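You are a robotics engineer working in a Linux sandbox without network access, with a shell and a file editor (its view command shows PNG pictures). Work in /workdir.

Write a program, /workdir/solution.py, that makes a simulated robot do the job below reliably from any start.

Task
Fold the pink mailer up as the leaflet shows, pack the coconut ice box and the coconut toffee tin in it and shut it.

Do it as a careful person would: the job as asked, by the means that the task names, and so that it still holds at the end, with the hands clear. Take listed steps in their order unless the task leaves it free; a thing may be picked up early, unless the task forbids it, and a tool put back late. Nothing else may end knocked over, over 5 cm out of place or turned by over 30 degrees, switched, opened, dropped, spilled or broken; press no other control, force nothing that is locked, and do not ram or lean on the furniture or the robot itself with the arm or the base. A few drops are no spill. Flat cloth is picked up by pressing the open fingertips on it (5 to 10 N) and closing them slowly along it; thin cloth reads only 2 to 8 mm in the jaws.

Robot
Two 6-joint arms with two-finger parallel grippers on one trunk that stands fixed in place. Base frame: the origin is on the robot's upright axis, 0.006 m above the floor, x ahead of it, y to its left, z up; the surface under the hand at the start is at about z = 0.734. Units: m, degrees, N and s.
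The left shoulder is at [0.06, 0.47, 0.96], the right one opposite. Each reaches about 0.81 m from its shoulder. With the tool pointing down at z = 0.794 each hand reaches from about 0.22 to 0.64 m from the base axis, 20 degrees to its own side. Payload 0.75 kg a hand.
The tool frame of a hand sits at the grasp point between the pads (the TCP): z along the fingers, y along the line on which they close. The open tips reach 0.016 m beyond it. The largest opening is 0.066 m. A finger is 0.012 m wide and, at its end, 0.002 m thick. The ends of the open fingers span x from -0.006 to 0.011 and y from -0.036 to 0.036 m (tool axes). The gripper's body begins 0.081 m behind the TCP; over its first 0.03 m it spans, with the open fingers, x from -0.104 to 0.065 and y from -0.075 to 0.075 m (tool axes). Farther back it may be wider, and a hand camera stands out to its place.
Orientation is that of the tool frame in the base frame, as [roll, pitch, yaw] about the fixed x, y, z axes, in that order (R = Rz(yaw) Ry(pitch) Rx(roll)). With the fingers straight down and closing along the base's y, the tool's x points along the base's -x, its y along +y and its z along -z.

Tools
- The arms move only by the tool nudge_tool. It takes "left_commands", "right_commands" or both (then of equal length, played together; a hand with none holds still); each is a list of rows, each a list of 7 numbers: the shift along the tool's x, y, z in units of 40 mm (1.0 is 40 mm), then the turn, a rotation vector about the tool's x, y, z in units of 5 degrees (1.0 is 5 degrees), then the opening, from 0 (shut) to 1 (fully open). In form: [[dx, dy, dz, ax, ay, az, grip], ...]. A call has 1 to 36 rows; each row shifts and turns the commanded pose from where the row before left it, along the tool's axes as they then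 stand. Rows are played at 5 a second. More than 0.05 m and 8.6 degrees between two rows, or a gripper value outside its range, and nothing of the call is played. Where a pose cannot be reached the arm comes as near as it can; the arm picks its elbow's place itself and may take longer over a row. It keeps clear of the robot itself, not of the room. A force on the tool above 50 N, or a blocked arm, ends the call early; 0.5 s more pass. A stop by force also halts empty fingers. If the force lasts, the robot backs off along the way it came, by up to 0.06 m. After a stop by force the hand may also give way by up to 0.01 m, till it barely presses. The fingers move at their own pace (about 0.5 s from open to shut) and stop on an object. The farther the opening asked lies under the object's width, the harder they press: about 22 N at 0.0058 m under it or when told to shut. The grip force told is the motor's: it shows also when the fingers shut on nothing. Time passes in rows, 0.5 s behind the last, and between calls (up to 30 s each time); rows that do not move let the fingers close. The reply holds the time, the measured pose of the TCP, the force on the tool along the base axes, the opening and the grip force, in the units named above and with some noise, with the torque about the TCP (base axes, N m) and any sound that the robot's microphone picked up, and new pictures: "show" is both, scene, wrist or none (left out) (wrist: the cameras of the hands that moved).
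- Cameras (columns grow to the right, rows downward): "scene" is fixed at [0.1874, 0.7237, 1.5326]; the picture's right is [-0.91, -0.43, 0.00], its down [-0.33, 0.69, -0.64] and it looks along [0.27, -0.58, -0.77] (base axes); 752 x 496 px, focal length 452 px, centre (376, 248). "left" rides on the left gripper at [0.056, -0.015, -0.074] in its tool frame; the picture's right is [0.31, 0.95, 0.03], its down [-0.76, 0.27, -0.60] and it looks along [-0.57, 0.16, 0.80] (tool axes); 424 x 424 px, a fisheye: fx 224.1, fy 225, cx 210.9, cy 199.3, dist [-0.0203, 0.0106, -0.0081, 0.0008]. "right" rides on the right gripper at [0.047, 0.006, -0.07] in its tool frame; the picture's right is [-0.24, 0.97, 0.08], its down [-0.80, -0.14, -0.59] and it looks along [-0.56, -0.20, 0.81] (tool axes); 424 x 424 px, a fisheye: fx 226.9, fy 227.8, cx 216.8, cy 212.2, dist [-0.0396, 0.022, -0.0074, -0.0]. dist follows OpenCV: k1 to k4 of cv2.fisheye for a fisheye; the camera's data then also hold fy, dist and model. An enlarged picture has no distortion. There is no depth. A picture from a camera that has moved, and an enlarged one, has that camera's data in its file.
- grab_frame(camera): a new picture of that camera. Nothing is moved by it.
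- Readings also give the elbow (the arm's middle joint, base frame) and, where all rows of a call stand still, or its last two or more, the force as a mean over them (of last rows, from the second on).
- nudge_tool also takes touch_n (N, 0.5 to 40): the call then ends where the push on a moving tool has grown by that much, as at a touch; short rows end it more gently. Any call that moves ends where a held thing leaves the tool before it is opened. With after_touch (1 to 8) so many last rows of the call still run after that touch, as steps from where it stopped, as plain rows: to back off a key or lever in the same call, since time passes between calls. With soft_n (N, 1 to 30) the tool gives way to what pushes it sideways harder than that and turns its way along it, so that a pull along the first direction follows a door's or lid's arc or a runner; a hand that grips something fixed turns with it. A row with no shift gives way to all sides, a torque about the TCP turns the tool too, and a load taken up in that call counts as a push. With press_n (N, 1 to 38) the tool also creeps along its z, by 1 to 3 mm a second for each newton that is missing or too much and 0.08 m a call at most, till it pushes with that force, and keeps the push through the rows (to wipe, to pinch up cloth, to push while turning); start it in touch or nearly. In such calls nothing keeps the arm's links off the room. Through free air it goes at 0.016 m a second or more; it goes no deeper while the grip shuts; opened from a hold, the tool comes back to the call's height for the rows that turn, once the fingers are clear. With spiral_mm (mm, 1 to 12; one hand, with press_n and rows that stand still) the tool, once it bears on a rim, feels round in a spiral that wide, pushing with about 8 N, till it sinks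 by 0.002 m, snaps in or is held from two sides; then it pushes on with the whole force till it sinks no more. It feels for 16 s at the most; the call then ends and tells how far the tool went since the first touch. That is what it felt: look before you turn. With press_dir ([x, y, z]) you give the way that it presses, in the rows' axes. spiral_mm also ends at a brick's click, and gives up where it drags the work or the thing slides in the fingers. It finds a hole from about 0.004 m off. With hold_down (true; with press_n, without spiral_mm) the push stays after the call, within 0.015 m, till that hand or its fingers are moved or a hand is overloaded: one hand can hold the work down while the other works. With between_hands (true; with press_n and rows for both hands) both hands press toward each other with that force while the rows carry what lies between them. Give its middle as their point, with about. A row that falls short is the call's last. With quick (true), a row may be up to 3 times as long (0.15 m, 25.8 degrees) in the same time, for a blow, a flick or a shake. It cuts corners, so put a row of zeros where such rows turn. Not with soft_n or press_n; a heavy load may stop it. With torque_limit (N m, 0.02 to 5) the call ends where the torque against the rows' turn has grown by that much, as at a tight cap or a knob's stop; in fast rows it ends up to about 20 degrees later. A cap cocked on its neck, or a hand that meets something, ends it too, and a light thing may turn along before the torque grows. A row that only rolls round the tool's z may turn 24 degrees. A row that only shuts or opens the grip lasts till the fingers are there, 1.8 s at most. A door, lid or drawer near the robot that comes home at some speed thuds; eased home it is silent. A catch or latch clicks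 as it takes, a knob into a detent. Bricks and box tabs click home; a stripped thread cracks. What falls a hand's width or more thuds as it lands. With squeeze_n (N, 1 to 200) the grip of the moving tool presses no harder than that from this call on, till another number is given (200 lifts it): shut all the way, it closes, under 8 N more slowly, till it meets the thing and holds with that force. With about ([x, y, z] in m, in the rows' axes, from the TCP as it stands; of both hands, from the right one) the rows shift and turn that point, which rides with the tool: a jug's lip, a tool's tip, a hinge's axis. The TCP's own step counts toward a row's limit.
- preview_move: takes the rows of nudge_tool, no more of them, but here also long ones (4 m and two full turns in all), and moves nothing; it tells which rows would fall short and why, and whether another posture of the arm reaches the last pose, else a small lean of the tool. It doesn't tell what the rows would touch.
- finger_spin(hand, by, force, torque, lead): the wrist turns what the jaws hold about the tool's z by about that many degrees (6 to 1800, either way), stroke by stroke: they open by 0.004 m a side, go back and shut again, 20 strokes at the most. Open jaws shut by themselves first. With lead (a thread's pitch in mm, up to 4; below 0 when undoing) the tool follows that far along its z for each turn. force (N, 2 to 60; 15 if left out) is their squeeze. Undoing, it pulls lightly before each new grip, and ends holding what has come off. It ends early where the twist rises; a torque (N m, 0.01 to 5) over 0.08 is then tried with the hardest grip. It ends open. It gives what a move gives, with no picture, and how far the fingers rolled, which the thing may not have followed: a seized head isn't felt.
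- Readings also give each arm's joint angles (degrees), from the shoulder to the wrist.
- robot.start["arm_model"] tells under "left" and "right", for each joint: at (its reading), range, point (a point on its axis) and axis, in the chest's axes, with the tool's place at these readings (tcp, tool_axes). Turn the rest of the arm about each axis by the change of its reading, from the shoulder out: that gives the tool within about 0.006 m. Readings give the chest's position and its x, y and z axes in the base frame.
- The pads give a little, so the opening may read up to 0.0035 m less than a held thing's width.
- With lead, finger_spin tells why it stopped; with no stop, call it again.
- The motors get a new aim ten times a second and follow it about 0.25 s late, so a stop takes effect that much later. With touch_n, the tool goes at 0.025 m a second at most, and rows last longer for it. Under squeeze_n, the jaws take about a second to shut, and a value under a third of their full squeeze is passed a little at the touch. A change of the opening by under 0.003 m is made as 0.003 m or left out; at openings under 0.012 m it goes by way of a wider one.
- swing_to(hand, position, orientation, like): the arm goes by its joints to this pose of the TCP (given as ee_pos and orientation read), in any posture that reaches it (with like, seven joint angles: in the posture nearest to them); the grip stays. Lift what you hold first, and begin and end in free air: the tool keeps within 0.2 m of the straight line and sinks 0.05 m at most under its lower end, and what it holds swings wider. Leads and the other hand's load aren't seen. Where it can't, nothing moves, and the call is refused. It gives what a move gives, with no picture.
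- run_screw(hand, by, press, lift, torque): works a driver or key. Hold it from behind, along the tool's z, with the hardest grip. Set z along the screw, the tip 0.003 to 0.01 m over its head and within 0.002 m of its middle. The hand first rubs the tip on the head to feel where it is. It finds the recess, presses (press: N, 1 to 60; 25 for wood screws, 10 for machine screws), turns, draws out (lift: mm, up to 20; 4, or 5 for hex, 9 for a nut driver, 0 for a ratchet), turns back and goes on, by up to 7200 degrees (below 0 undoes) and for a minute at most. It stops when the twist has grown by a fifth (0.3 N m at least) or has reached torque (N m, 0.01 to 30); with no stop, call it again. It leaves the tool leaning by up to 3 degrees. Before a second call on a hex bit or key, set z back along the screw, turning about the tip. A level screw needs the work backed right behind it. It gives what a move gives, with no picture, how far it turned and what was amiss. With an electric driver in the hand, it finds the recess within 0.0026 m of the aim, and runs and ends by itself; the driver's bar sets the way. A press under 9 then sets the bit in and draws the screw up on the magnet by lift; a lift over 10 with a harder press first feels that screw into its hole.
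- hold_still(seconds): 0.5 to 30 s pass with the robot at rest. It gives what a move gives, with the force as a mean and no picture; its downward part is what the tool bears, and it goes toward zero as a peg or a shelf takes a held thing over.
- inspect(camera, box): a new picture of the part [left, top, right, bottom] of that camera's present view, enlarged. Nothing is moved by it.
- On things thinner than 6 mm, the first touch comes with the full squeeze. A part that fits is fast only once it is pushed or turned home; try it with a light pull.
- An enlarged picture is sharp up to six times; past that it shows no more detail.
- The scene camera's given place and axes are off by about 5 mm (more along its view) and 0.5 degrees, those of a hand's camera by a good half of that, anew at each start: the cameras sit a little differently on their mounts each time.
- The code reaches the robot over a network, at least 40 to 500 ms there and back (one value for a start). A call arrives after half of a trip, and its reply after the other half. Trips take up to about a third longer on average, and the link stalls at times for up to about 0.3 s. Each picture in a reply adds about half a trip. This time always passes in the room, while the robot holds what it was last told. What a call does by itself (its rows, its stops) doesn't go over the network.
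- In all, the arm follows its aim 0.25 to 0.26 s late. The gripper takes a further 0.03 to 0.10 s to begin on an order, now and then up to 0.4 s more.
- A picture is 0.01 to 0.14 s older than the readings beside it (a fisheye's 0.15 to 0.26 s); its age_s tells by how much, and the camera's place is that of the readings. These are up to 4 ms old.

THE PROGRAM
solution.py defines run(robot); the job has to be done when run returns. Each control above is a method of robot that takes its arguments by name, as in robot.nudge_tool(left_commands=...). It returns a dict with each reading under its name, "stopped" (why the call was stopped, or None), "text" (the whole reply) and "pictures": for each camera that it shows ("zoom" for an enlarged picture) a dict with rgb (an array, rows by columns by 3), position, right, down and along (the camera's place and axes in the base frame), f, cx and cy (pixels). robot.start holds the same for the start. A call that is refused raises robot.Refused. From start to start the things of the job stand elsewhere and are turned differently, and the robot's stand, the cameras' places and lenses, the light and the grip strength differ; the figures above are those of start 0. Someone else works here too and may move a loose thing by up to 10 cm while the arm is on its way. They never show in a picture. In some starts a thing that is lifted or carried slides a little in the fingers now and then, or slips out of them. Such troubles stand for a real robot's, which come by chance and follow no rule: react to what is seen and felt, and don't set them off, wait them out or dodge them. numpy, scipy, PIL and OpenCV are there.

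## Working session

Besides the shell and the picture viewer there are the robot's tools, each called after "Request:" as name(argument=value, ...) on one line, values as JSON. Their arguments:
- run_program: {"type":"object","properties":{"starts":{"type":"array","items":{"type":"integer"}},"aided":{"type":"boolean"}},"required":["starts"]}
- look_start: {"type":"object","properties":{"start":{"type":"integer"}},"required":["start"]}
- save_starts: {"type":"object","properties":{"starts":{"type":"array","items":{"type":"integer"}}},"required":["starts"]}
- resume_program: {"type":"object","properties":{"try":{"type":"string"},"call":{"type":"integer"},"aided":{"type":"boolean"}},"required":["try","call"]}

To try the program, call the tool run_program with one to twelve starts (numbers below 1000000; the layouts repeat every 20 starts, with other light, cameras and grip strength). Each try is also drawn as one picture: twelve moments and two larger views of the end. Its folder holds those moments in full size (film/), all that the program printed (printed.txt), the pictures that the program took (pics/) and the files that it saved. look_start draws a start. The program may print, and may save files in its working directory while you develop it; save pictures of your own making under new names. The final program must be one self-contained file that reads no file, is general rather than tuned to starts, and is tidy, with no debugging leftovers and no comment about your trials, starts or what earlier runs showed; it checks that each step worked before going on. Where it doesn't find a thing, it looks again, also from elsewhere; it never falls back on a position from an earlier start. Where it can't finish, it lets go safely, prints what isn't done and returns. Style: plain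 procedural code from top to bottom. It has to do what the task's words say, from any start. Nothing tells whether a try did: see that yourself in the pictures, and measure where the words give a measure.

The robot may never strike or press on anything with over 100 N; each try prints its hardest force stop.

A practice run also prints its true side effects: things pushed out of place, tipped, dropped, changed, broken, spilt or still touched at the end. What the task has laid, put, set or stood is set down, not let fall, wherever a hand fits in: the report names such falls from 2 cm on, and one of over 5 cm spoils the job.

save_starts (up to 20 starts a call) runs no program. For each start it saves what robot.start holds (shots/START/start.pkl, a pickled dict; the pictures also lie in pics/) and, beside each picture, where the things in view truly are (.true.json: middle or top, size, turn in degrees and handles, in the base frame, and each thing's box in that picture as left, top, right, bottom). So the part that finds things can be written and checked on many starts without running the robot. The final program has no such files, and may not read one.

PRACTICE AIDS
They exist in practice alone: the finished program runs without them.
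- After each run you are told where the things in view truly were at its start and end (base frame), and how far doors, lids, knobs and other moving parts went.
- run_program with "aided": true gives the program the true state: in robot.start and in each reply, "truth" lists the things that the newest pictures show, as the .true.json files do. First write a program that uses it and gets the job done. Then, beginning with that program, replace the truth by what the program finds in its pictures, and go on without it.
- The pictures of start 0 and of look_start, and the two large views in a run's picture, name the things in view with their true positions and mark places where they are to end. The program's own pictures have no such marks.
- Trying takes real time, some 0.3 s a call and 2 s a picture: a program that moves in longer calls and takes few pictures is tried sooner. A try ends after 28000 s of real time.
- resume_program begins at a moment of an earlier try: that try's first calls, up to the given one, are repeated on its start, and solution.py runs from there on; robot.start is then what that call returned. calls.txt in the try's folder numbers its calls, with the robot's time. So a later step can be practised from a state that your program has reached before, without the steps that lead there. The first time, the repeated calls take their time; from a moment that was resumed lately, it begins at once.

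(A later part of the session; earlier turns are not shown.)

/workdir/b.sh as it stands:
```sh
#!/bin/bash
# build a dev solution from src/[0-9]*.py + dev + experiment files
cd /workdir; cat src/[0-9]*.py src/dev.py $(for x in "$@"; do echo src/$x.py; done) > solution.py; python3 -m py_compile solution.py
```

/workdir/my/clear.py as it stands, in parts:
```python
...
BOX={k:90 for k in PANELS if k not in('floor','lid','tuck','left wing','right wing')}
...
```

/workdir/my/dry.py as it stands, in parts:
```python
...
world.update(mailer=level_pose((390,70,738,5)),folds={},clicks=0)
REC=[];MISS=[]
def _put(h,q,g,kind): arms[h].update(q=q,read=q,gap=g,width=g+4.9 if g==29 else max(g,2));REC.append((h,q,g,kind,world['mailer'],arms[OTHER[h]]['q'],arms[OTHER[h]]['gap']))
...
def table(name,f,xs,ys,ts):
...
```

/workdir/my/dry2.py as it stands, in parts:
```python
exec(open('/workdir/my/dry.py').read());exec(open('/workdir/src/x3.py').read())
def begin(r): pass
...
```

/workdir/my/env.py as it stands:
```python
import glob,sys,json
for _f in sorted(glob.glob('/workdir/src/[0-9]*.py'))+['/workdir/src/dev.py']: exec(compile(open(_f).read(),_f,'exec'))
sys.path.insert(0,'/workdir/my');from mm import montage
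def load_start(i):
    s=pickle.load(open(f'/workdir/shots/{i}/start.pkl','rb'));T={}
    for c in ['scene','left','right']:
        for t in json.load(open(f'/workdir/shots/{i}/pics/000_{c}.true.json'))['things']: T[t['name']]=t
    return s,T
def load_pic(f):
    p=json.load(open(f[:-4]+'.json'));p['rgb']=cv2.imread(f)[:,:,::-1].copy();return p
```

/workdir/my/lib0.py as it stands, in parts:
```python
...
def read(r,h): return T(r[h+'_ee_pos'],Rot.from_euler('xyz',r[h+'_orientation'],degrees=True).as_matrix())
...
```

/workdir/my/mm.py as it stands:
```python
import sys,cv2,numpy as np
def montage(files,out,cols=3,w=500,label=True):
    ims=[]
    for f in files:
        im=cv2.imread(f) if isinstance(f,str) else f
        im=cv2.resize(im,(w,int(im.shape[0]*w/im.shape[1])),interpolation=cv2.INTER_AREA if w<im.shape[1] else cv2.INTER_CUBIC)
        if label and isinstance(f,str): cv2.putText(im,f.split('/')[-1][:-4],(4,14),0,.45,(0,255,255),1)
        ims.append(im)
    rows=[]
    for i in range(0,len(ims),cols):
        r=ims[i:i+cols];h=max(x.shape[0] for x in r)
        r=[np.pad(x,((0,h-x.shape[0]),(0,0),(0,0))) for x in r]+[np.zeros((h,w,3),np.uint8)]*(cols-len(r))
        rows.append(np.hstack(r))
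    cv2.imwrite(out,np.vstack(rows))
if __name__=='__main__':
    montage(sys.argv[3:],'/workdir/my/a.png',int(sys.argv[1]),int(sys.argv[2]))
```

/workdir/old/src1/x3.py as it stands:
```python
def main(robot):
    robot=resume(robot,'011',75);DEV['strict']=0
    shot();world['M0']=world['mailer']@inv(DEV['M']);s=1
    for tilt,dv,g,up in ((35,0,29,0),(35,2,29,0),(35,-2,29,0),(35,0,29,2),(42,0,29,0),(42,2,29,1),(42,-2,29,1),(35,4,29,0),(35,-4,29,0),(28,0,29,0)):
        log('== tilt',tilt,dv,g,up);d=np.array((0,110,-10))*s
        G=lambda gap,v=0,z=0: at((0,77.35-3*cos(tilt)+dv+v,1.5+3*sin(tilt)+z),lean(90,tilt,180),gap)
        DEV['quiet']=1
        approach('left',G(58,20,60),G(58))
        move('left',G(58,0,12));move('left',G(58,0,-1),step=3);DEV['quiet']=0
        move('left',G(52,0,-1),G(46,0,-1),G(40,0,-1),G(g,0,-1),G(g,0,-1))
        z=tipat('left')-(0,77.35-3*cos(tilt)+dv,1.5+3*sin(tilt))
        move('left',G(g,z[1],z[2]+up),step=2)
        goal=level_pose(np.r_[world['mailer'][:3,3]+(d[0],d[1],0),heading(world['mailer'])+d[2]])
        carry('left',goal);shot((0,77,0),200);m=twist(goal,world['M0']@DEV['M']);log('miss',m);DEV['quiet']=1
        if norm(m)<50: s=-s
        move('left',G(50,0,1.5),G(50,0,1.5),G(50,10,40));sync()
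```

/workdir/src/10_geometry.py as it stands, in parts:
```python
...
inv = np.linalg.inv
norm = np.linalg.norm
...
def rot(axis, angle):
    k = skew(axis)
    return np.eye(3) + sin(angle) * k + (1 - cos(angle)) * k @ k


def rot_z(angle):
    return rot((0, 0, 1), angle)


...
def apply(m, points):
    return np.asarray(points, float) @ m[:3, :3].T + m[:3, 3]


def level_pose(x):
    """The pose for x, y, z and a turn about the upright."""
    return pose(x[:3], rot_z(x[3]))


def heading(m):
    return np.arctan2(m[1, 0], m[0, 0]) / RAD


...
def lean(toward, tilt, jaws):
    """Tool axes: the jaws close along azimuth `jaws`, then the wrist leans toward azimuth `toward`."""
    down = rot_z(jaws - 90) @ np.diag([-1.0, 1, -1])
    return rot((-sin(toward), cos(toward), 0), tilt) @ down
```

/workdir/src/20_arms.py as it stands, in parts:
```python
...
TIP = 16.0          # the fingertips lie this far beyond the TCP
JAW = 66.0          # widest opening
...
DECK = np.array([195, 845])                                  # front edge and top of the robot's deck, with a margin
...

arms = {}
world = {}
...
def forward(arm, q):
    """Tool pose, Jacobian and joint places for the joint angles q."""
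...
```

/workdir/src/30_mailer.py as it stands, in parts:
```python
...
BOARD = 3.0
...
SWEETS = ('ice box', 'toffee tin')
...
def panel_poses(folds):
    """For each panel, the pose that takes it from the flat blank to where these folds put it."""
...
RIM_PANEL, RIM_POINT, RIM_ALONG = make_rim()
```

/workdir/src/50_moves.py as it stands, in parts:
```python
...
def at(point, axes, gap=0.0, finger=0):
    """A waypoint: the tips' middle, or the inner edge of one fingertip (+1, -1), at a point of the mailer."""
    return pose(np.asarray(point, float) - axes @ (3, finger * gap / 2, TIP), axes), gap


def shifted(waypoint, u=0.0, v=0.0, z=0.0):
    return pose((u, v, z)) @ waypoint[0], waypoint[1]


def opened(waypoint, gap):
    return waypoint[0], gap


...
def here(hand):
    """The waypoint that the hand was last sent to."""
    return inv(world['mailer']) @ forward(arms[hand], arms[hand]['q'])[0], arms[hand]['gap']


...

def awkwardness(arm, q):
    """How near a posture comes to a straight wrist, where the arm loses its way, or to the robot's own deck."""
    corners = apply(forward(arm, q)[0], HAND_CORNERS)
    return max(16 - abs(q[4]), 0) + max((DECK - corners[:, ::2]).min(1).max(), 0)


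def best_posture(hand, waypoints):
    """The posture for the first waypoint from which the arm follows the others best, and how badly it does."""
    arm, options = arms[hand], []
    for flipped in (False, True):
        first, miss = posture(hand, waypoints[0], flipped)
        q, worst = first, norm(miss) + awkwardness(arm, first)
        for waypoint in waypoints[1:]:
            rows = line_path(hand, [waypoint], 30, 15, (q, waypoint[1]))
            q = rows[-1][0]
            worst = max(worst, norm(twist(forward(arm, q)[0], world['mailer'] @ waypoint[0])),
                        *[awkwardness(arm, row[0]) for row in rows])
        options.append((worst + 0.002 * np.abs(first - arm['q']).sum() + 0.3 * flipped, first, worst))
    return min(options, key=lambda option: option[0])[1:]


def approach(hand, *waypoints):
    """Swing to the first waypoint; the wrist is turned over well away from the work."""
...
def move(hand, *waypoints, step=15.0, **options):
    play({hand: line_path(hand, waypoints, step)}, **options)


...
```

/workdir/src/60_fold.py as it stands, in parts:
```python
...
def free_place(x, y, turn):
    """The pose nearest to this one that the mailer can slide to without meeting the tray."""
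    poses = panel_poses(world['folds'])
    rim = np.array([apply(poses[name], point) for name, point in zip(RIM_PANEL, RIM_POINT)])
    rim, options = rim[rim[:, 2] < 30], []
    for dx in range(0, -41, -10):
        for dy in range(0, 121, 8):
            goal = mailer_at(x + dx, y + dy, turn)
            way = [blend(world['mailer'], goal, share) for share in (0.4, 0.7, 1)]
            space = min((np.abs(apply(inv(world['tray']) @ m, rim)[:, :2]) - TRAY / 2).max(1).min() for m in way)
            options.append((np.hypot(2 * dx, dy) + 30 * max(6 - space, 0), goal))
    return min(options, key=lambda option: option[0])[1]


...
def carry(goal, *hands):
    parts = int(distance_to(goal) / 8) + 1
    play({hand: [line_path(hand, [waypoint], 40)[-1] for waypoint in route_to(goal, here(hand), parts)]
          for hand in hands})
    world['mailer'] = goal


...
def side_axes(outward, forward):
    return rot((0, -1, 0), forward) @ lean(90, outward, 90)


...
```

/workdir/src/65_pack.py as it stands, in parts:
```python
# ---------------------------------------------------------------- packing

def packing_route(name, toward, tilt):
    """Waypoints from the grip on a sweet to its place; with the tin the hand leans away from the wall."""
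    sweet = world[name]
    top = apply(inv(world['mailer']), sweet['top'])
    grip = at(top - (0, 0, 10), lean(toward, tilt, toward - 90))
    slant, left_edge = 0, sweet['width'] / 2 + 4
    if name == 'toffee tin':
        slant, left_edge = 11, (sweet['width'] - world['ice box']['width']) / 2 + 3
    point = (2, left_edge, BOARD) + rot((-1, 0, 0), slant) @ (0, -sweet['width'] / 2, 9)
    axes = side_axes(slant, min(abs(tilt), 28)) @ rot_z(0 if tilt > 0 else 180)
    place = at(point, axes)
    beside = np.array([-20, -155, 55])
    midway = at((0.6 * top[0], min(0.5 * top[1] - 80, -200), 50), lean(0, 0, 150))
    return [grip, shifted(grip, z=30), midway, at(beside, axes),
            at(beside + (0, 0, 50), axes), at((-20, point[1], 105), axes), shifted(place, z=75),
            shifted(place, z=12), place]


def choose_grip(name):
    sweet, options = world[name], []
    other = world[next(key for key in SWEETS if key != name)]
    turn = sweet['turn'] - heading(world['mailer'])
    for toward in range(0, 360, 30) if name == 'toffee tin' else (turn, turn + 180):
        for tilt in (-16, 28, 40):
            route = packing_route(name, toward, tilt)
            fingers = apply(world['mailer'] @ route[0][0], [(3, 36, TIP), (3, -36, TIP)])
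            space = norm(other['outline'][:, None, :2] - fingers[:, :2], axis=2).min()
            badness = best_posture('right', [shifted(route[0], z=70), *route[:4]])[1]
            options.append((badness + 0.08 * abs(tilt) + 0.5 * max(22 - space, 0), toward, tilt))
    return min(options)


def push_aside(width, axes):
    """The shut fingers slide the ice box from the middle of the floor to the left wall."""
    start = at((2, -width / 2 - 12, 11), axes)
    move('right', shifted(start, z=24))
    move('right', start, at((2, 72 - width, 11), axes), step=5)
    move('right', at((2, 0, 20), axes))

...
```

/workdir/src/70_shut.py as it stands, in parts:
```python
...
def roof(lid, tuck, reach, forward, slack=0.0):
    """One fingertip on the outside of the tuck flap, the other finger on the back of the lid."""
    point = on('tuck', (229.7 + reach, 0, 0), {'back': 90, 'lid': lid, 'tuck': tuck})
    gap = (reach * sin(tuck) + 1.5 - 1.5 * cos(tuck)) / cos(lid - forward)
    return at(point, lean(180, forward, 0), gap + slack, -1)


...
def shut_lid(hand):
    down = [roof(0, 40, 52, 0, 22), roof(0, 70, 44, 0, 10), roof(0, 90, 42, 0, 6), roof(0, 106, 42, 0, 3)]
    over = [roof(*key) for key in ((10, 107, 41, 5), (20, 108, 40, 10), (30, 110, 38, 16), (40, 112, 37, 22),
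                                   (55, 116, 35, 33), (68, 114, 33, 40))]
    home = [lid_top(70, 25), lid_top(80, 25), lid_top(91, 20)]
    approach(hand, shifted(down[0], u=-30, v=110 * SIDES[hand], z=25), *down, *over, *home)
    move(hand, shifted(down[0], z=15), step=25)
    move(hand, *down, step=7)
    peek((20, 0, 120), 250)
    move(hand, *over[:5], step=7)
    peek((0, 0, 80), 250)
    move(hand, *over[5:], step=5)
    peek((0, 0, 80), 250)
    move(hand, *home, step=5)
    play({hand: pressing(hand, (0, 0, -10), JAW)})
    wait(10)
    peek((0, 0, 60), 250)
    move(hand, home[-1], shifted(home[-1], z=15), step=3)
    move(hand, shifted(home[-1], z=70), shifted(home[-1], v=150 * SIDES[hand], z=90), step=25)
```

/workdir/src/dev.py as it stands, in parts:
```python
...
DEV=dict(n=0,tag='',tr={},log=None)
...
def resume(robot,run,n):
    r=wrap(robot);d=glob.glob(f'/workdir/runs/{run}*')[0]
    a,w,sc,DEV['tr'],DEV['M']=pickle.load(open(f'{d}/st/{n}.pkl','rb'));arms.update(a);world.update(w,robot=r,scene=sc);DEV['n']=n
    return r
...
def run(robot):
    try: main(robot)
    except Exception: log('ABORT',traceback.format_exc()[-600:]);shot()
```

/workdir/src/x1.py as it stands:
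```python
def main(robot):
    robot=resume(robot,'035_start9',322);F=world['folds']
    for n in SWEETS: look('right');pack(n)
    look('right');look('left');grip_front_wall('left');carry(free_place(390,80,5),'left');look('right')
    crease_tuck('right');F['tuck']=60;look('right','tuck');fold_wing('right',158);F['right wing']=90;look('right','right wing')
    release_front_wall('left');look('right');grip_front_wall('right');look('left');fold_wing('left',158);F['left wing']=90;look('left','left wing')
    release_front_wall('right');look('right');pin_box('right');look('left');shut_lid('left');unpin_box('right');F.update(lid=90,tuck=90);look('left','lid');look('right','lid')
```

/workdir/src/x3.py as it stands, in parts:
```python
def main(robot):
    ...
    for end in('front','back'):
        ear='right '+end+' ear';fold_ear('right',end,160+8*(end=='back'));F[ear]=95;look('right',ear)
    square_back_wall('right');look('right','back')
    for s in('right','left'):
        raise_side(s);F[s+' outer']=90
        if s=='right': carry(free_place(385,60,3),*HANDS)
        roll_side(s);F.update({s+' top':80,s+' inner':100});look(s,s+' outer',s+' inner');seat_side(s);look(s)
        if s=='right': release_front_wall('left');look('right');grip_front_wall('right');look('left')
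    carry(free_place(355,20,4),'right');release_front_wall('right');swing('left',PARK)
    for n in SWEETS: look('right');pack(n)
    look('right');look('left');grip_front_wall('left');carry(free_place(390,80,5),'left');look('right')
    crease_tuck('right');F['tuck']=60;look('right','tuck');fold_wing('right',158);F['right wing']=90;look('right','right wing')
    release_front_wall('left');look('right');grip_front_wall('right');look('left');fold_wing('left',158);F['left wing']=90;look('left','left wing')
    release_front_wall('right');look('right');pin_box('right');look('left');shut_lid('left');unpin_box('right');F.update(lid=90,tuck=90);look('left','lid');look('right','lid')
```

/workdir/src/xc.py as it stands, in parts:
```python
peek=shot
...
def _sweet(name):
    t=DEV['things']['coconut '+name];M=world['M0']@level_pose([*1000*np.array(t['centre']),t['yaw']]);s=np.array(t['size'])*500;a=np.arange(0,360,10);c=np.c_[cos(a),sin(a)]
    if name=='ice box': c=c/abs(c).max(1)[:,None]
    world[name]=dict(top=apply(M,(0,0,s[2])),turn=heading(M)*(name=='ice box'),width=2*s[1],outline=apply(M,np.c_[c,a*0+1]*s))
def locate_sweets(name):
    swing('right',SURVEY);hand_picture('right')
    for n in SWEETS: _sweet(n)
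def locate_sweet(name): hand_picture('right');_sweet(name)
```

```bash
cd /workdir && python3 - <<'E'
s=open('src/20_arms.py').read()
old=s[s.index("DECK = "):s.index("arms = {}")]
new='''DECK = np.array([180, 833])                                  # front edge and top of the robot's own deck
HAND_BALLS = np.array([(-86, 0, -115, 35), (0, 52, -92, 31), (0, -52, -92, 31), (50, -4, -76, 24),
                       (0, 0, -140, 40), (0, 0, -200, 45)])  # the hand's bulk: centres and radii, tool axes

'''
s=s.replace(old,new);open('src/20_arms.py','w').write(s)
s=open('src/50_moves.py').read()
old=s[s.index("def awkwardness"):s.index("def best_posture")]
new='''def awkwardness(arm, q, obstacles):
    """How near a posture comes to a straight wrist, where the arm loses its way, to the deck or to obstacles."""
    tool, _, p = forward(arm, q)
    centres = np.vstack([apply(tool, HAND_BALLS[:, :3]), p[4] + np.outer((0.2, 0.4), p[2] - p[4])])
    space = norm(np.maximum(centres[:, ::2] - DECK, 0), axis=1)
    if len(obstacles):
        space = np.minimum(space, norm(centres[:, None] - obstacles, axis=2).min(1))
    return max(16 - abs(q[4]), 0) + max(12 - (space - [*HAND_BALLS[:, 3], 40, 40]).min(), 0)


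'''
s=s.replace(old,new).replace("def best_posture(hand, waypoints):","def best_posture(hand, waypoints, obstacles=()):").replace("awkwardness(arm, first)","awkwardness(arm, first, obstacles)").replace("awkwardness(arm, row[0])","awkwardness(arm, row[0], obstacles)")
open('src/50_moves.py','w').write(s)
s=open('src/30_mailer.py').read()
s+='''def folded_rim(folds):
    poses = panel_poses(folds)
    return np.array([apply(poses[name], point) for name, point in zip(RIM_PANEL, RIM_POINT)])


'''
open('src/30_mailer.py','w').write(s)
s=open('src/60_fold.py').read()
s=s.replace('''    poses = panel_poses(world['folds'])
    rim = np.array([apply(poses[name], point) for name, point in zip(RIM_PANEL, RIM_POINT)])
''','''    rim = folded_rim(world['folds'])
''');open('src/60_fold.py','w').write(s)
open('src/65_pack.py','w').write('''# ---------------------------------------------------------------- packing

def packing_route(name, toward, tilt):
    """Waypoints from the grip on a sweet, round the lid's wing, to its place on the mailer's floor."""
    sweet, into_mailer = world[name], inv(world['mailer'])
    top = apply(into_mailer, sweet['top'])
    grip = at(top - (0, 0, 10), lean(toward, tilt, toward - 90))
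    slant, right_edge = 0, -sweet['width'] / 2 - 4
    if name == 'toffee tin':
        slant, right_edge = 11, (world['ice box']['width'] - sweet['width']) / 2 - 3
    point = (2, right_edge, BOARD) + rot((1, 0, 0), slant) @ (0, sweet['width'] / 2, 9)
    axes = side_axes(-slant, min(abs(tilt), 28)) @ rot_z(0 if tilt > 0 else 180)
    clear = np.array([0.6 * top[0], min(top[1], -290), 68])
    return [grip, shifted(grip, z=30), shifted(grip, *0.5 * (clear - top)[:2], 45), at(clear, lean(0, 0, 150)),
            at((-20, -230, 60), axes), at((-20, -150, 60), axes), at((-20, -150, 100), axes),
            at((-20, point[1], 100), axes), at(point + (0, 0, 75), axes), at(point + (0, 0, 12), axes),
            at(point, axes)]


def choose_grip(name):
    """The least awkward way to take a sweet: how awkward, the azimuth that the wrist leans toward, and its tilt."""
    sweet, options = world[name], []
    other = world[SWEETS[1 - SWEETS.index(name)]]
    rim = folded_rim(world['folds'])
    lid = apply(world['mailer'], rim[rim[:, 2] > 70][::2])
    turn = sweet['turn'] - heading(world['mailer'])
    for tilt in (-16, 28, 40):
        placing = best_posture('right', packing_route(name, 0, tilt)[4:])[1]
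        for toward in range(0, 360, 30) if name == 'toffee tin' else (turn, turn + 180):
            route = packing_route(name, toward, tilt)
            fingers = apply(world['mailer'] @ route[0][0], [(3, 36, TIP), (3, -36, TIP)])
            space = norm(other['outline'][:, None, :2] - fingers[:, :2], axis=2).min()
            taking = best_posture('right', [shifted(route[0], z=70), *route[:5]], lid)[1]
            options.append((taking + placing + 0.08 * abs(tilt) + 0.5 * max(22 - space, 0), toward, tilt))
    return min(options)


def push_aside(width, axes):
    """The shut fingers slide the ice box from the middle of the floor to the right wall."""
    start = at((2, width / 2 + 12, 11), axes)
    move('right', shifted(start, z=24), shifted(start, z=24))
    move('right', start, at((2, width - 72, 11), axes), step=5)
    move('right', at((2, 0, 20), axes))


def pack(name):
    locate_sweets(name)
    for _ in range(4):
        _, toward, tilt = choose_grip(name)
        route, expected = packing_route(name, toward, tilt), world[name]
        approach('right', shifted(route[0], z=70), *route[:5])
        locate_sweet(name)
        turned = (world[name]['turn'] - expected['turn'] + 90) % 180 - 90
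        if norm(world[name]['top'] - expected['top']) < 20 and abs(turned) < 10:
            break
    route = packing_route(name, toward + turned, tilt)
    width = world[name]['width']
    wide = opened(route[0], min(width + 11, JAW))
    move('right', shifted(wide, z=22))
    move('right', wide, step=5)
    move('right', route[0], route[0], squeeze_n=12)
    move('right', route[1], step=8)
    if abs(arms['right']['width'] - width) < 7:
        width = arms['right']['width']
        move('right', *route[2:-1], step=18)
        move('right', route[-1], step=3)
        loose = opened(route[-1], width + 6)
        move('right', loose, loose, loose)
        peek((0, 0, 30), 200)
        move('right', shifted(loose, z=25), step=8)
        if name == 'ice box':
            push_aside(width, route[-1][0][:3, :3])
        move('right', *[opened(waypoint, arms['right']['gap']) for waypoint in route[-3:-5:-1]], step=12)
    move('right', shifted(opened(here('right'), JAW), u=-20, v=-100, z=40), step=25, squeeze_n=200)


''')
E
sed -i 's/^REC=\[\];MISS=\[\]/HAND_CORNERS=np.array([(x,s*y,z) for s in(1,-1) for x,y,z in((-110,22,-96),(-110,22,-134),(0,75,-81),(66,27,-64),(0,35,-220))]);REC=[];MISS=[]/' my/dry.py
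cat > my/pk.py <<'E'
exec(open('/workdir/my/dry.py').read());exec(open('/workdir/src/xc.py').read().split('def _sweet')[1].split('def locate_sweets')[0].join(['def _sweet','']))
world['folds']=dict(BOX);world['M0']=np.eye(4)
for i in map(int,sys.argv[1:]):
    s,T=load_start(i);DEV['things']=T;o=''
    for n in SWEETS: _sweet(n)
    for P in ((380,55,5),(350,70,5),(320,95,5)):
        world['mailer']=level_pose((*P[:2],1000*T['pink mailer']['centre'][2]-1.5,P[2]));o+=' |'
        for n in SWEETS:
            _sweet('ice box')
            if n!='ice box': world['ice box']['outline']+=500
            b,tw,ti=choose_grip(n);o+=f' {b:.0f}({tw%360:.0f},{ti})'
    print(i,o,flush=True)
E
time (python3 my/pk.py 0 1 2 3 4 5 6 7 8 9 > /tmp/a & python3 my/pk.py 10 11 12 13 14 15 16 17 18 19 > /tmp/b; wait); cat /tmp/a /tmp/b
```

```text
0  | 1(12,-16) 1(90,-16) | 1(12,-16) 1(90,-16) | 2(192,28) 2(240,28)
1  | 1(194,-16) 1(0,-16) | 1(194,-16) 1(0,-16) | 9(194,40) 2(150,28)
2  | 16(234,40) 6(210,28) | 3(234,40) 2(210,28) | 3(234,40) 2(210,28)
3  | 1(9,-16) 6(180,-16) | 1(189,-16) 1(120,-16) | 2(189,28) 2(240,28)
4  | 1(80,-16) 1(330,-16) | 1(80,-16) 1(330,-16) | 2(80,28) 2(270,28)
5  | 1(15,-16) 1(90,-16) | 1(15,-16) 1(90,-16) | 5(15,28) 2(90,28)
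6  | 22(341,-16) 15(180,28) | 2(161,28) 3(270,40) | 2(161,28) 2(300,28)
7  | 3(214,-16) 1(0,-16) | 3(214,-16) 1(330,-16) | 10(214,28) 2(150,28)
8  | 6(85,-16) 1(90,-16) | 6(85,-16) 1(300,-16) | 7(265,28) 2(120,28)
9  | 5(223,-16) 1(330,-16) | 5(223,-16) 1(90,-16) | 7(223,28) 2(240,28)
10  | 5(263,-16) 1(120,-16) | 5(263,-16) 1(330,-16) | 10(83,28) 2(150,28)
11  | 10(130,-16) 1(90,-16) | 10(130,-16) 1(90,-16) | 11(310,28) 2(90,28)
12  | 1(287,-16) 1(300,-16) | 1(287,-16) 1(300,-16) | 2(287,28) 2(180,28)
13  | 1(90,-16) 1(0,-16) | 1(90,-16) 1(300,-16) | 2(270,28) 2(240,28)
14  | 10(234,-16) 1(270,-16) | 10(234,-16) 1(300,-16) | 11(234,28) 3(90,28)
15  | 1(106,-16) 1(0,-16) | 1(106,-16) 1(0,-16) | 2(286,28) 2(90,28)
16  | 1(83,-16) 1(90,-16) | 1(83,-16) 1(150,-16) | 2(263,28) 2(270,28)
17  | 2(201,28) 1(0,-16) | 2(201,28) 1(0,-16) | 2(201,28) 2(90,28)
18  | 11(98,-16) 1(300,-16) | 11(98,-16) 1(0,-16) | 12(278,28) 2(150,28)
19  | 1(1,-16) 1(330,-16) | 1(1,-16) 1(300,-16) | 5(1,28) 2(120,28)
real	1m50.582s
user	3m26.315s
sys	0m0.167s
```

```bash
cd /workdir; sed -i 's/free_place(355,20,4)/free_place(350,65,5)/' src/x3.py; python3 - <<'E'
s=open('src/x3.py').read()
i=s.index("    carry(free_place(350")
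open('src/x1.py','w').write("def main(robot):\n    robot=resume(robot,'035_start9',316);F=world['folds']\n"+s[i:])
E
./b.sh xc x1; sed -n '314,318p' runs/035_start9/calls.txt
```

```text
314 580.5 s hold_still
315 580.7 s grab_frame
316 581.0 s inspect
317 583.1 s nudge_tool
318 585.5 s nudge_tool
```

Request:
resume_program(try="035_start9", call=316, aided=true)

```text
start 9: the program ran to its end; ended at 681 s after 51 calls; force stops 0; side effects: gift toffee is still touched; picture: runs/038_start9/film.png
truly, at the start (base frame, m): pink mailer middle [0.362, 0.153, 0.746], turned -83.0 degrees; coconut ice box middle [0.469, -0.195, 0.758], turned -132.0 degrees; pink mailer inside top [0.366, 0.153, 0.747], turned -83.0 degrees; coconut toffee tin middle [0.411, -0.145, 0.758], turned -154.0 degrees; pink mailer left outer wall middle [0.349, 0.267, 0.746], turned to -0.0 degrees (shut 90.0, open 0.0); pink mailer left back ear middle [0.436, 0.267, 0.746], turned to 0.0 degrees (shut 90.0, open 0.0); pink mailer left wall top middle [0.345, 0.301, 0.746], turned to 0.0 degrees (shut 90.0, open 0.0); pink mailer back wall middle [0.45, 0.163, 0.746], turned to -0.0 degrees (shut 90.0, open 0.0); black sweets tray middle [0.441, -0.159, 0.75], turned -154.0 degrees; pink mailer left inner wall middle [0.341, 0.335, 0.746], turned to 0.0 degrees (shut 90.0, open 0.0); pink mailer left front ear middle [0.264, 0.247, 0.746], turned to -0.0 degrees (shut 90.0, open 0.0); pink mailer left lid wing middle [0.525, 0.267, 0.746], turned to 0.0 degrees (shut 90.0, open 0.0); pink mailer front wall middle [0.275, 0.142, 0.746], turned to 0.0 degrees (shut 90.0, open 0.0); pink mailer lid middle [0.536, 0.173, 0.746], turned to -0.0 degrees (shut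 90.0, open 0.0); pink mailer right inner wall middle [0.384, -0.03, 0.746], turned to 0.0 degrees (shut 90.0, open 0.0); pink mailer right back ear middle [0.461, 0.058, 0.746], turned to 0.0 degrees (shut 90.0, open 0.0)
truly, at the end (base frame, m): pink mailer middle [0.356, 0.02, 0.746], turned -82.0 degrees; coconut ice box middle [0.356, 0.009, 0.758], turned 9.0 degrees; pink mailer inside top [0.36, 0.02, 0.747], turned -82.0 degrees; coconut toffee tin middle [0.361, 0.044, 0.781], turned 120.0 degrees; pink mailer left inner wall middle [0.346, 0.096, 0.778], turned to 90.8 degrees (shut 90.0, open 0.0); pink mailer front wall middle [0.3, 0.012, 0.777], turned to 89.9 degrees (shut 90.0, open 0.0); pink mailer left wall top middle [0.345, 0.099, 0.809], turned to 88.6 degrees (shut 90.0, open 0.0); pink mailer back wall middle [0.412, 0.027, 0.777], turned to 89.5 degrees (shut 90.0, open 0.0); pink mailer left outer wall middle [0.345, 0.103, 0.778], turned to 89.6 degrees (shut 90.0, open 0.0); pink mailer left front ear middle [0.314, 0.095, 0.776], turned to 89.5 degrees (shut 90.0, open 0.0); pink mailer left back ear middle [0.377, 0.104, 0.776], turned to 89.5 degrees (shut 90.0, open 0.0); pink mailer lid middle [0.413, 0.028, 0.864], turned to 0.3 degrees (shut 90.0, open 0.0); pink mailer right inner wall middle [0.366, -0.056, 0.778], turned to 89.8 degrees (shut 90.0, open 0.0); pink mailer right wall top middle [0.367, -0.06, 0.809], turned to 89.5 degrees (shut 90.0, open 0.0); pink mailer right outer wall middle [0.367, -0.063, 0.778], turned to 89.6 degrees (shut 90.0, open 0.0); pink mailer right front ear middle [0.335, -0.064, 0.776], turned to 89.5 degrees (shut 90.0, open 0.0)
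truly, parts that move: pink mailer left outer wall turns from 90 (shut) to 0 (open) degrees: -0 at the start, -0 to 90.4 on the way, 89.6 at the end; pink mailer left back ear turns from 90 (shut) to 0 (open) degrees: 0 at the start, 0 to 92.2 on the way, 89.5 at the end; pink mailer left wall top turns from 90 (shut) to 0 (open) degrees: 0 at the start, 0 to 99 on the way, 88.6 at the end; pink mailer back wall turns from 90 (shut) to 0 (open) degrees: -0 at the start, -0 to 92.4 on the way, 89.5 at the end; pink mailer left inner wall turns from 90 (shut) to 0 (open) degrees: 0 at the start, 0 to 115 on the way, 90.8 at the end; pink mailer left front ear turns from 90 (shut) to 0 (open) degrees: -0 at the start, -0 to 94.1 on the way, 89.5 at the end; pink mailer left lid wing turns from 90 (shut) to 0 (open) degrees: 0 at the start, 0 to 0.1 on the way, 0.1 at the end; pink mailer front wall turns from 90 (shut) to 0 (open) degrees: 0 at the start, 0 to 90.4 on the way, 89.9 at the end
```

```bash
cd /workdir && sed -i "s/log('ABORT',traceback.format_exc()\[-600:\])/log('ABORT',repr(e),[(f.name,f.lineno) for f in traceback.extract_tb(e.__traceback__)][-5:])/; s/except Exception: log/except Exception as e: log/" src/dev.py; J=1 ./T 9 316 400 | head -32; python3 my/mm.py 3 440 $(ls runs/038_start9/pics/*zoom.png | tail -3)
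```

```text
317 carry r [-76 -36 45] e[1 2 2] F[3 4 -2] w2.5 [59 36 93 32 31 118]
318 release_front_wall r [-56 -143 123] e[0 -2 2] F[4 4 -2] w65.7 [49 15 112 33 38 109]
  T322 @351,61,5 front=90 back=89 LT=89 RFE=90 RBE=90 RO=90 RT=90 RI=90
  T326  LO=90
  T329  LBE=90
330 pack r [96 -265 36] e[2 -2 2] F[2 1 2] w62.8 [37 52 59 -8 85 -7]
331 pack r [96 -265 14] e[-1 -3 -1] F[-4 -2 2] w62.8 [37 55 59 -8 82 -7]
332 pack r [96 -265 14] e[0 -3 -2] F[-1 0 0] w49.8 [37 55 59 -8 82 -7]
333 pack r [96 -265 44] e[2 -1 0] F[2 1 -2] w49.8 [37 52 58 -8 86 -7]
335 pack r [2 -4 24] e[2 1 2] F[1 2 2] w49.8 [68 59 48 -20 67 -109]
336 pack r [2 -4 12] e[1 0 2] F[1 2 2] w49.8 [68 60 49 -20 65 -108]
337 pack r [2 -4 12] e[1 0 0] F[1 5 1] w55.9 [68 60 49 -20 64 -108]
  T338  LFE=90 LI=91
339 pack r [2 -4 37] e[3 2 5] F[2 5 -1] w55.9 [68 57 48 -20 67 -109]
340 push_aside r [2 37 35] e[0 -2 -4] F[-5 -10 1] w27.7 [69 66 33 -19 71 -110]
341 push_aside r [2 -22 11] e[2 2 4] F[5 9 -1] w0.0 [67 56 57 -21 60 -108]
342 push_aside r [2 0 20] e[-1 0 1] F[-5 -10 1] w0.0 [68 60 47 -20 66 -109]
343 pack r [-20 -4 100] e[0 2 2] F[5 10 -1] w0.0 [70 50 50 -19 73 -109]
344 pack r [-40 -104 140] e[1 3 3] F[3 7 0] w65.9 [67 27 85 -21 62 -109]
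  T349 @356,20,8
357 pack r [32 -171 35] e[1 -1 2] F[3 1 2] w63.0 [38 33 96 16 44 109]
358 pack r [32 -171 13] e[2 0 1] F[2 1 2] w63.0 [38 36 96 17 41 108]
359 pack r [32 -171 13] e[0 0 0] F[0 0 3] w50.2 [38 36 96 17 41 108]
360 pack r [32 -171 43] e[0 -1 0] F[-1 0 -3] w50.2 [38 33 96 16 46 109]
363 pack r [2 20 29] e[2 3 8] F[1 2 6] w50.2 [64 47 72 -14 43 -116]
364 pack r [2 20 17] e[6 6 17] F[0 1 13] w50.4 [64 47 72 -15 42 -116]
! 365 ["right hand out of reach, approached as far as the arm can: row 1 (row 1: the arm can't take that pose from this posture; short by 0.0 m and 3.0 degrees)"]
366 pack r [8 26 33] e[0 0 0] F[-2 -3 0] w50.0 [64 47 72 -15 42 -116]
ABORT for n in SWEETS: look('right');pack(n)
~~~~^^^
File "solution.py", line 887, in pack
move('right', loose, loose, loose)
```

View /workdir/my/a.png

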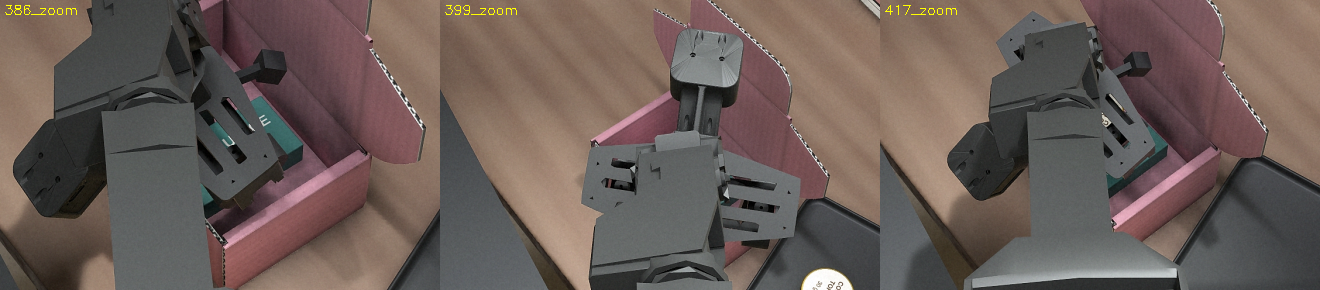

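```bash
cd /workdir; python3 - <<'E'
s=open('src/65_pack.py').read()
old=s[s.index("    slant, right_edge = 0"):s.index("    clear = ")]
new='''    slant, left_edge = 0, sweet['width'] / 2 + 4
    if name == 'toffee tin':
        slant, left_edge = 9, (sweet['width'] - world['ice box']['width']) / 2 + 5
    point = (2, left_edge, BOARD) + rot((-1, 0, 0), slant) @ (0, -sweet['width'] / 2, 9)
    axes = side_axes(slant, min(abs(tilt), 28)) @ rot_z(0 if tilt > 0 else 180)
'''
s=s.replace(old,new)
old=s[s.index("def push_aside"):s.index("def pack(")]
new='''def push_aside(width, axes):
    """The right fingers slide the ice box to the left wall; the left fingers keep the mailer from going along."""
    stop = at((0, 89, 25), lean(90, 45, 0), JAW)
    approach('left', shifted(stop, v=80, z=40), stop)
    move('left', shifted(stop, v=15), step=20)
    move('left', stop, step=5)
    axes = rot((1, 0, 0), 12) @ axes
    start = at((2, -width / 2 - 12, 11), axes)
    move('right', shifted(start, z=24), shifted(start, z=24))
    move('right', start, at((2, 76 - width, 11), axes), step=5)
    peek((0, 0, 30), 200)
    move('right', at((2, 0, 20), axes))
    move('left', shifted(stop, v=100, z=60), step=25)


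'''
s=s.replace(old,new);open('src/65_pack.py','w').write(s)
E
sed -i 's/for P in ((380,55,5),(350,70,5),(320,95,5))/for P in ((350,65,5),)/' my/pk.py; python3 my/pk.py 0 2 3 6 9 12 16 | tr '\n' ' '; cat > my/t.py <<'E'
exec(open('/workdir/my/dry.py').read())
def f():
    stop = at((0, 89, 25), lean(90, 45, 0), JAW);approach('left', shifted(stop, v=80, z=40), stop);move('left', stop,shifted(stop, v=100, z=60))
table('stop',f,(335,350,370),(50,80),(-3,5,12));print(arms['left']['q'])
E
python3 my/t.py; ./b.sh xc x1
```

```text
0  | 1(12,-16) 2(90,-16) 2  | 3(234,40) 2(210,28) 3  | 1(189,-16) 2(240,28) 6  | 2(161,28) 3(270,40) 9  | 5(223,-16) 1(90,-16) 12  | 1(287,-16) 2(300,-16) 16  | 1(83,-16) 1(150,-16) == stop turns (-3, 5, 12)
335 y50: . . . | y80: . . .
350 y50: . . . | y80: . . .
370 y50: . . . | y80: . . .
[  13.7    9.9  143.1   85.7   39.7 -140.3]
```

Request:
resume_program(try="035_start9", call=316, aided=true)

```text
start 9: the program ran to its end; ended at 902 s after 176 calls; force stops 0; side effects: none; picture: runs/039_start9/film.png
truly, at the start (base frame, m): pink mailer middle [0.362, 0.153, 0.746], turned -83.0 degrees; coconut ice box middle [0.469, -0.195, 0.758], turned -132.0 degrees; pink mailer inside top [0.366, 0.153, 0.747], turned -83.0 degrees; coconut toffee tin middle [0.411, -0.145, 0.758], turned -154.0 degrees; pink mailer left outer wall middle [0.349, 0.267, 0.746], turned to -0.0 degrees (shut 90.0, open 0.0); pink mailer left back ear middle [0.436, 0.267, 0.746], turned to 0.0 degrees (shut 90.0, open 0.0); pink mailer left wall top middle [0.345, 0.301, 0.746], turned to 0.0 degrees (shut 90.0, open 0.0); pink mailer back wall middle [0.45, 0.163, 0.746], turned to -0.0 degrees (shut 90.0, open 0.0); black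 sweets tray middle [0.441, -0.159, 0.75], turned -154.0 degrees; pink mailer left inner wall middle [0.341, 0.335, 0.746], turned to 0.0 degrees (shut 90.0, open 0.0); pink mailer left front ear middle [0.264, 0.247, 0.746], turned to -0.0 degrees (shut 90.0, open 0.0); pink mailer left lid wing middle [0.525, 0.267, 0.746], turned to 0.0 degrees (shut 90.0, open 0.0); pink mailer front wall middle [0.275, 0.142, 0.746], turned to 0.0 degrees (shut 90.0, open 0.0); pink mailer lid middle [0.536, 0.173, 0.746], turned to -0.0 degrees (shut 90.0, open 0.0); pink mailer right inner wall middle [0.384, -0.03, 0.746], turned to 0.0 degrees (shut 90.0, open 0.0); pink mailer right back ear middle [0.461, 0.058, 0.746], turned to 0.0 degrees (shut 90.0, open 0.0)
truly, at the end (base frame, m): pink mailer middle [0.415, 0.076, 0.746], turned -99.0 degrees; coconut ice box middle [0.424, 0.124, 0.758], turned -10.0 degrees; pink mailer inside top [0.419, 0.075, 0.747], turned -99.0 degrees; coconut toffee tin middle [0.419, 0.052, 0.757], turned 100.0 degrees; pink mailer right lid wing middle [0.402, 0.004, 0.829], turned to 88.4 degrees (shut 90.0, open 0.0); pink mailer tuck flap middle [0.364, 0.085, 0.874], turned to 59.1 degrees (shut 90.0, open 0.0); pink mailer right wall top middle [0.402, -0.003, 0.809], turned to 89.4 degrees (shut 90.0, open 0.0); pink mailer left lid wing middle [0.426, 0.147, 0.829], turned to 91.1 degrees (shut 90.0, open 0.0); pink mailer left wall top middle [0.429, 0.155, 0.809], turned to 87.4 degrees (shut 90.0, open 0.0); pink mailer right outer wall middle [0.402, -0.007, 0.778], turned to 89.6 degrees (shut 90.0, open 0.0); pink mailer lid middle [0.43, 0.073, 0.846], turned to 47.1 degrees (shut 90.0, open 0.0); pink mailer right inner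 wall middle [0.403, 0.001, 0.778], turned to 89.9 degrees (shut 90.0, open 0.0); pink mailer left outer wall middle [0.429, 0.158, 0.778], turned to 89.6 degrees (shut 90.0, open 0.0); pink mailer front wall middle [0.36, 0.085, 0.777], turned to 89.9 degrees (shut 90.0, open 0.0); pink mailer back wall middle [0.471, 0.067, 0.777], turned to 90.8 degrees (shut 90.0, open 0.0); black sweets tray middle [0.441, -0.16, 0.75], turned -154.0 degrees
truly, parts that move: pink mailer left outer wall turns from 90 (shut) to 0 (open) degrees: -0 at the start, -0 to 89.6 on the way, 89.6 at the end; pink mailer left back ear turns from 90 (shut) to 0 (open) degrees: 0 at the start, 0 to 89.5 on the way, 89.5 at the end; pink mailer left wall top turns from 90 (shut) to 0 (open) degrees: 0 at the start, 0 to 88.6 on the way, 87.4 at the end; pink mailer back wall turns from 90 (shut) to 0 (open) degrees: -0 at the start, -0 to 91.2 on the way, 90.8 at the end; pink mailer left inner wall turns from 90 (shut) to 0 (open) degrees: 0 at the start, 0 to 92 on the way, 92 at the end; pink mailer left front ear turns from 90 (shut) to 0 (open) degrees: -0 at the start, -0 to 89.5 on the way, 89.5 at the end; pink mailer left lid wing turns from 90 (shut) to 0 (open) degrees: 0 at the start, 0 to 155.8 on the way, 91.1 at the end; pink mailer front wall turns from 90 (shut) to 0 (open) degrees: 0 at the start, 0 to 90.8 on the way, 89.9 at the end
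```

```bash
cd /workdir && O=1 ./T 9 316 500
```

```text
  T322 @349,62,5 front=90 back=89 LT=89 LI=91 RO=90 RT=90 RI=90
  T326  LBE=90 LO=90
  T338  RFE=90
339 pack r [2 4 37] e[3 3 6] F[3 6 -1] w55.9
  T394 @389,79,5
  T402 @392,80,5 tuck=113 RW=-14
  T410  RW=-1
  T411  tuck=59
416 fold_wing r [49 -95 118] e[4 -2 1] F[-5 -6 2] w59.0
  T417  RW=53
418 fold_wing r [49 -33 118] e[5 -5 -1] F[-5 -9 2] w19.5
  T420 @395,84,9 RW=151
  T426 @393,81,6 RW=88
  T438 @391,80,6 RW=91
  T445  LW=54
446 fold_wing l [49 33 118] e[4 4 -1] F[-4 6 3] w20.4
  T448 @395,77,2 LW=156 RW=96
  T454 @393,79,4 LW=91 RW=92
  T459  RW=88
464 pin_box r [-7 -88 48] e[6 6 16] F[3 3 15] w0.0
471 shut_lid l [38 0 165] e[1 -1 8] F[1 2 9] w45.8
  T472  tuck=95
473 shut_lid l [-25 0 103] e[0 0 4] F[-2 2 6] w37.8
  T474 @421,74,-11 lid=63 tuck=66
  T476  lid=72
477 shut_lid l [-57 0 54] e[8 -3 22] F[-9 15 29] w65.9
478 shut_lid l [-52 3 64] e[4 -6 12] F[-2 0 11] w65.9
  T480 @420,72,-11 lid=77 tuck=59
481 shut_lid l [-57 0 68] e[6 -2 9] F[2 2 1] w65.9
  T486 @415,76,-9 lid=47
```

```bash
cd /workdir; J=1 ./T 9 461 476; for r in 030 031 032; do cut -c1-130 runs/${r}_start18/log.txt | sed -E 's/ +/ /g; s/(front|back|LO|LT|LI|RFE|RBE|LFE|LBE|RO|RT|RI)=[0-9]+ //g' | tail -17 > /tmp/$r; done; cat /tmp/030; python3 my/mm.py 3 440 $(ls runs/039_start9/pics/*zoom.png | tail -6 | head -3)
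```

```text
462 pin_box r [0 -81 77] e[-1 -2 0] F[-4 -3 2] w0.0 [45 39 84 42 41 12]
463 pin_box r [0 -81 66] e[-1 -1 -2] F[0 -1 2] w0.0 [46 40 84 43 39 11]
464 pin_box r [-7 -88 48] e[6 6 16] F[3 3 15] w0.0 [46 41 84 44 39 11]
470 shut_lid l [52 0 230] e[-1 1 0] F[-7 9 -3] w55.4 [45 44 35 2 100 -35]
471 shut_lid l [38 0 165] e[1 -1 8] F[1 2 9] w45.8 [46 40 54 2 85 -34]
  T472  tuck=95
473 shut_lid l [-25 0 103] e[0 0 4] F[-2 2 6] w37.8 [64 28 95 -38 51 10]
  T474 @421,74,-11 lid=63 tuck=66
475 shut_lid l [-32 0 85] e[1 -1 2] F[0 0 4] w37.8 [67 31 99 -51 50 23]
  T476  lid=72
285 602s r [ 0. -81. 66.] err [-1.9 -0.1 1.9] F [ 0 -2 5] w0.0 [42 42 83 51 41 1]
286 604s r [ -8.1 -86.1 52.1] err [ 4.6 2. 14. ] F [-2 -2 12] w0.0 [41 42 84 51 42 1]
 T 287 ([0.398, 0.074, 0.733], 6.0, 0) lid=-1 LW=92 RW=90
291 614s l [ 52.1 0. 230.5] err [-1.4 0.5 1.1] F [-7 9 -2] w55.7 [ 47 47 32 -3 101 -35]
292 617s l [ 38.4 -0. 164.6] err [ 0.3 -1.4 2.2] F [-2 5 2] w45.6 [ 48 43 52 -3 85 -34]
 T 293 ([0.398, 0.074, 0.733], 6.0, 0) lid=3 tuck=100 LW=92 RW=90
294 621s l [-25.4 -0. 103.3] err [-1.4 -3.5 2.1] F [-2 0 4] w37.2 [ 66 32 91 -44 52 9]
 T 295 ([0.398, 0.074, 0.733], 6.0, 0) lid=53 tuck=112 LW=92 RW=90
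296 623s l [-31.8 -0. 84.6] err [-2.1 -4.3 2.7] F [-1 -1 4] w35.0 [ 70 35 94 -55 52 22]
 T 297 ([0.398, 0.074, 0.733], 6.0, 0) lid=66 tuck=110 LW=92 RW=90
298 626s l [-56.8 0. 53.5] err [ 0.9 -0.9 4.1] F [-1 3 4] w65.8 [ 65 35 91 -29 48 0]
299 628s l [-58.8 5.8 46. ] err [ 0.6 -3.2 4.2] F [ 1 -3 6] w65.8 [ 65 36 92 -29 48 0]
 T 301 ([0.398, 0.074, 0.733], 6.0, 0) lid=91 tuck=88 LW=92 RW=90
302 641s l [-56.8 0. 68.5] err [ 0.1 0.8 -1.8] F [ 0 0 -3] w65.5 [ 65 34 91 -27 50 -1]
303 644s l [-56.8 150. 143.5] err [-0.7 -1.2 -0.1] F [ 2 -5 -1] w65.5 [ 56 5 121 -27 46 -10]
304 646s r [ 0. -171. 120.] err [0.2 0.3 1.4] F [ 5 3 -3] w0.0 [32 29 96 50 47 -5]
 T 305 ([0.398, 0.074, 0.733], 6.0, 0) lid=91 LW=92 RW=90
```

View /workdir/my/a.png

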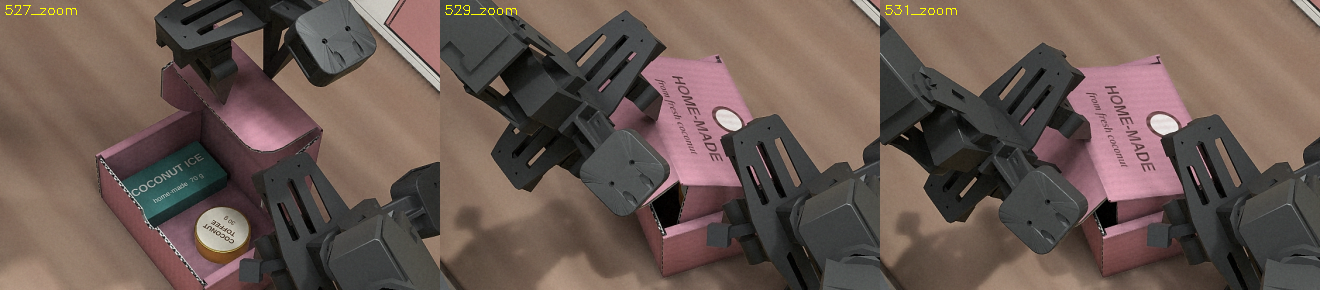

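```bash
cd /workdir && python3 - <<'E'
s=open('src/70_shut.py').read()
s=s.replace("down = [roof(0, 40, 52, 0, 22), roof(0, 70, 44, 0, 10), roof(0, 90, 42, 0, 6), roof(0, 106, 42, 0, 3)]","down = [roof(0, tuck, reach, 0, slack) for tuck, reach, slack in\n            ((40, 52, 30), (70, 44, 23), (90, 42, 22), (108, 42, 20), (108, 42, 2))]").replace("(10, 107, 41, 5), (20, 108, 40, 10)","(10, 108, 41, 5), (20, 109, 40, 10)")
open('src/70_shut.py','w').write(s)
s=open('src/x3.py').read().replace("',158)","',162)");open('src/x3.py','w').write(s)
E
./b.sh xc x3
```

```text
(no output)
```

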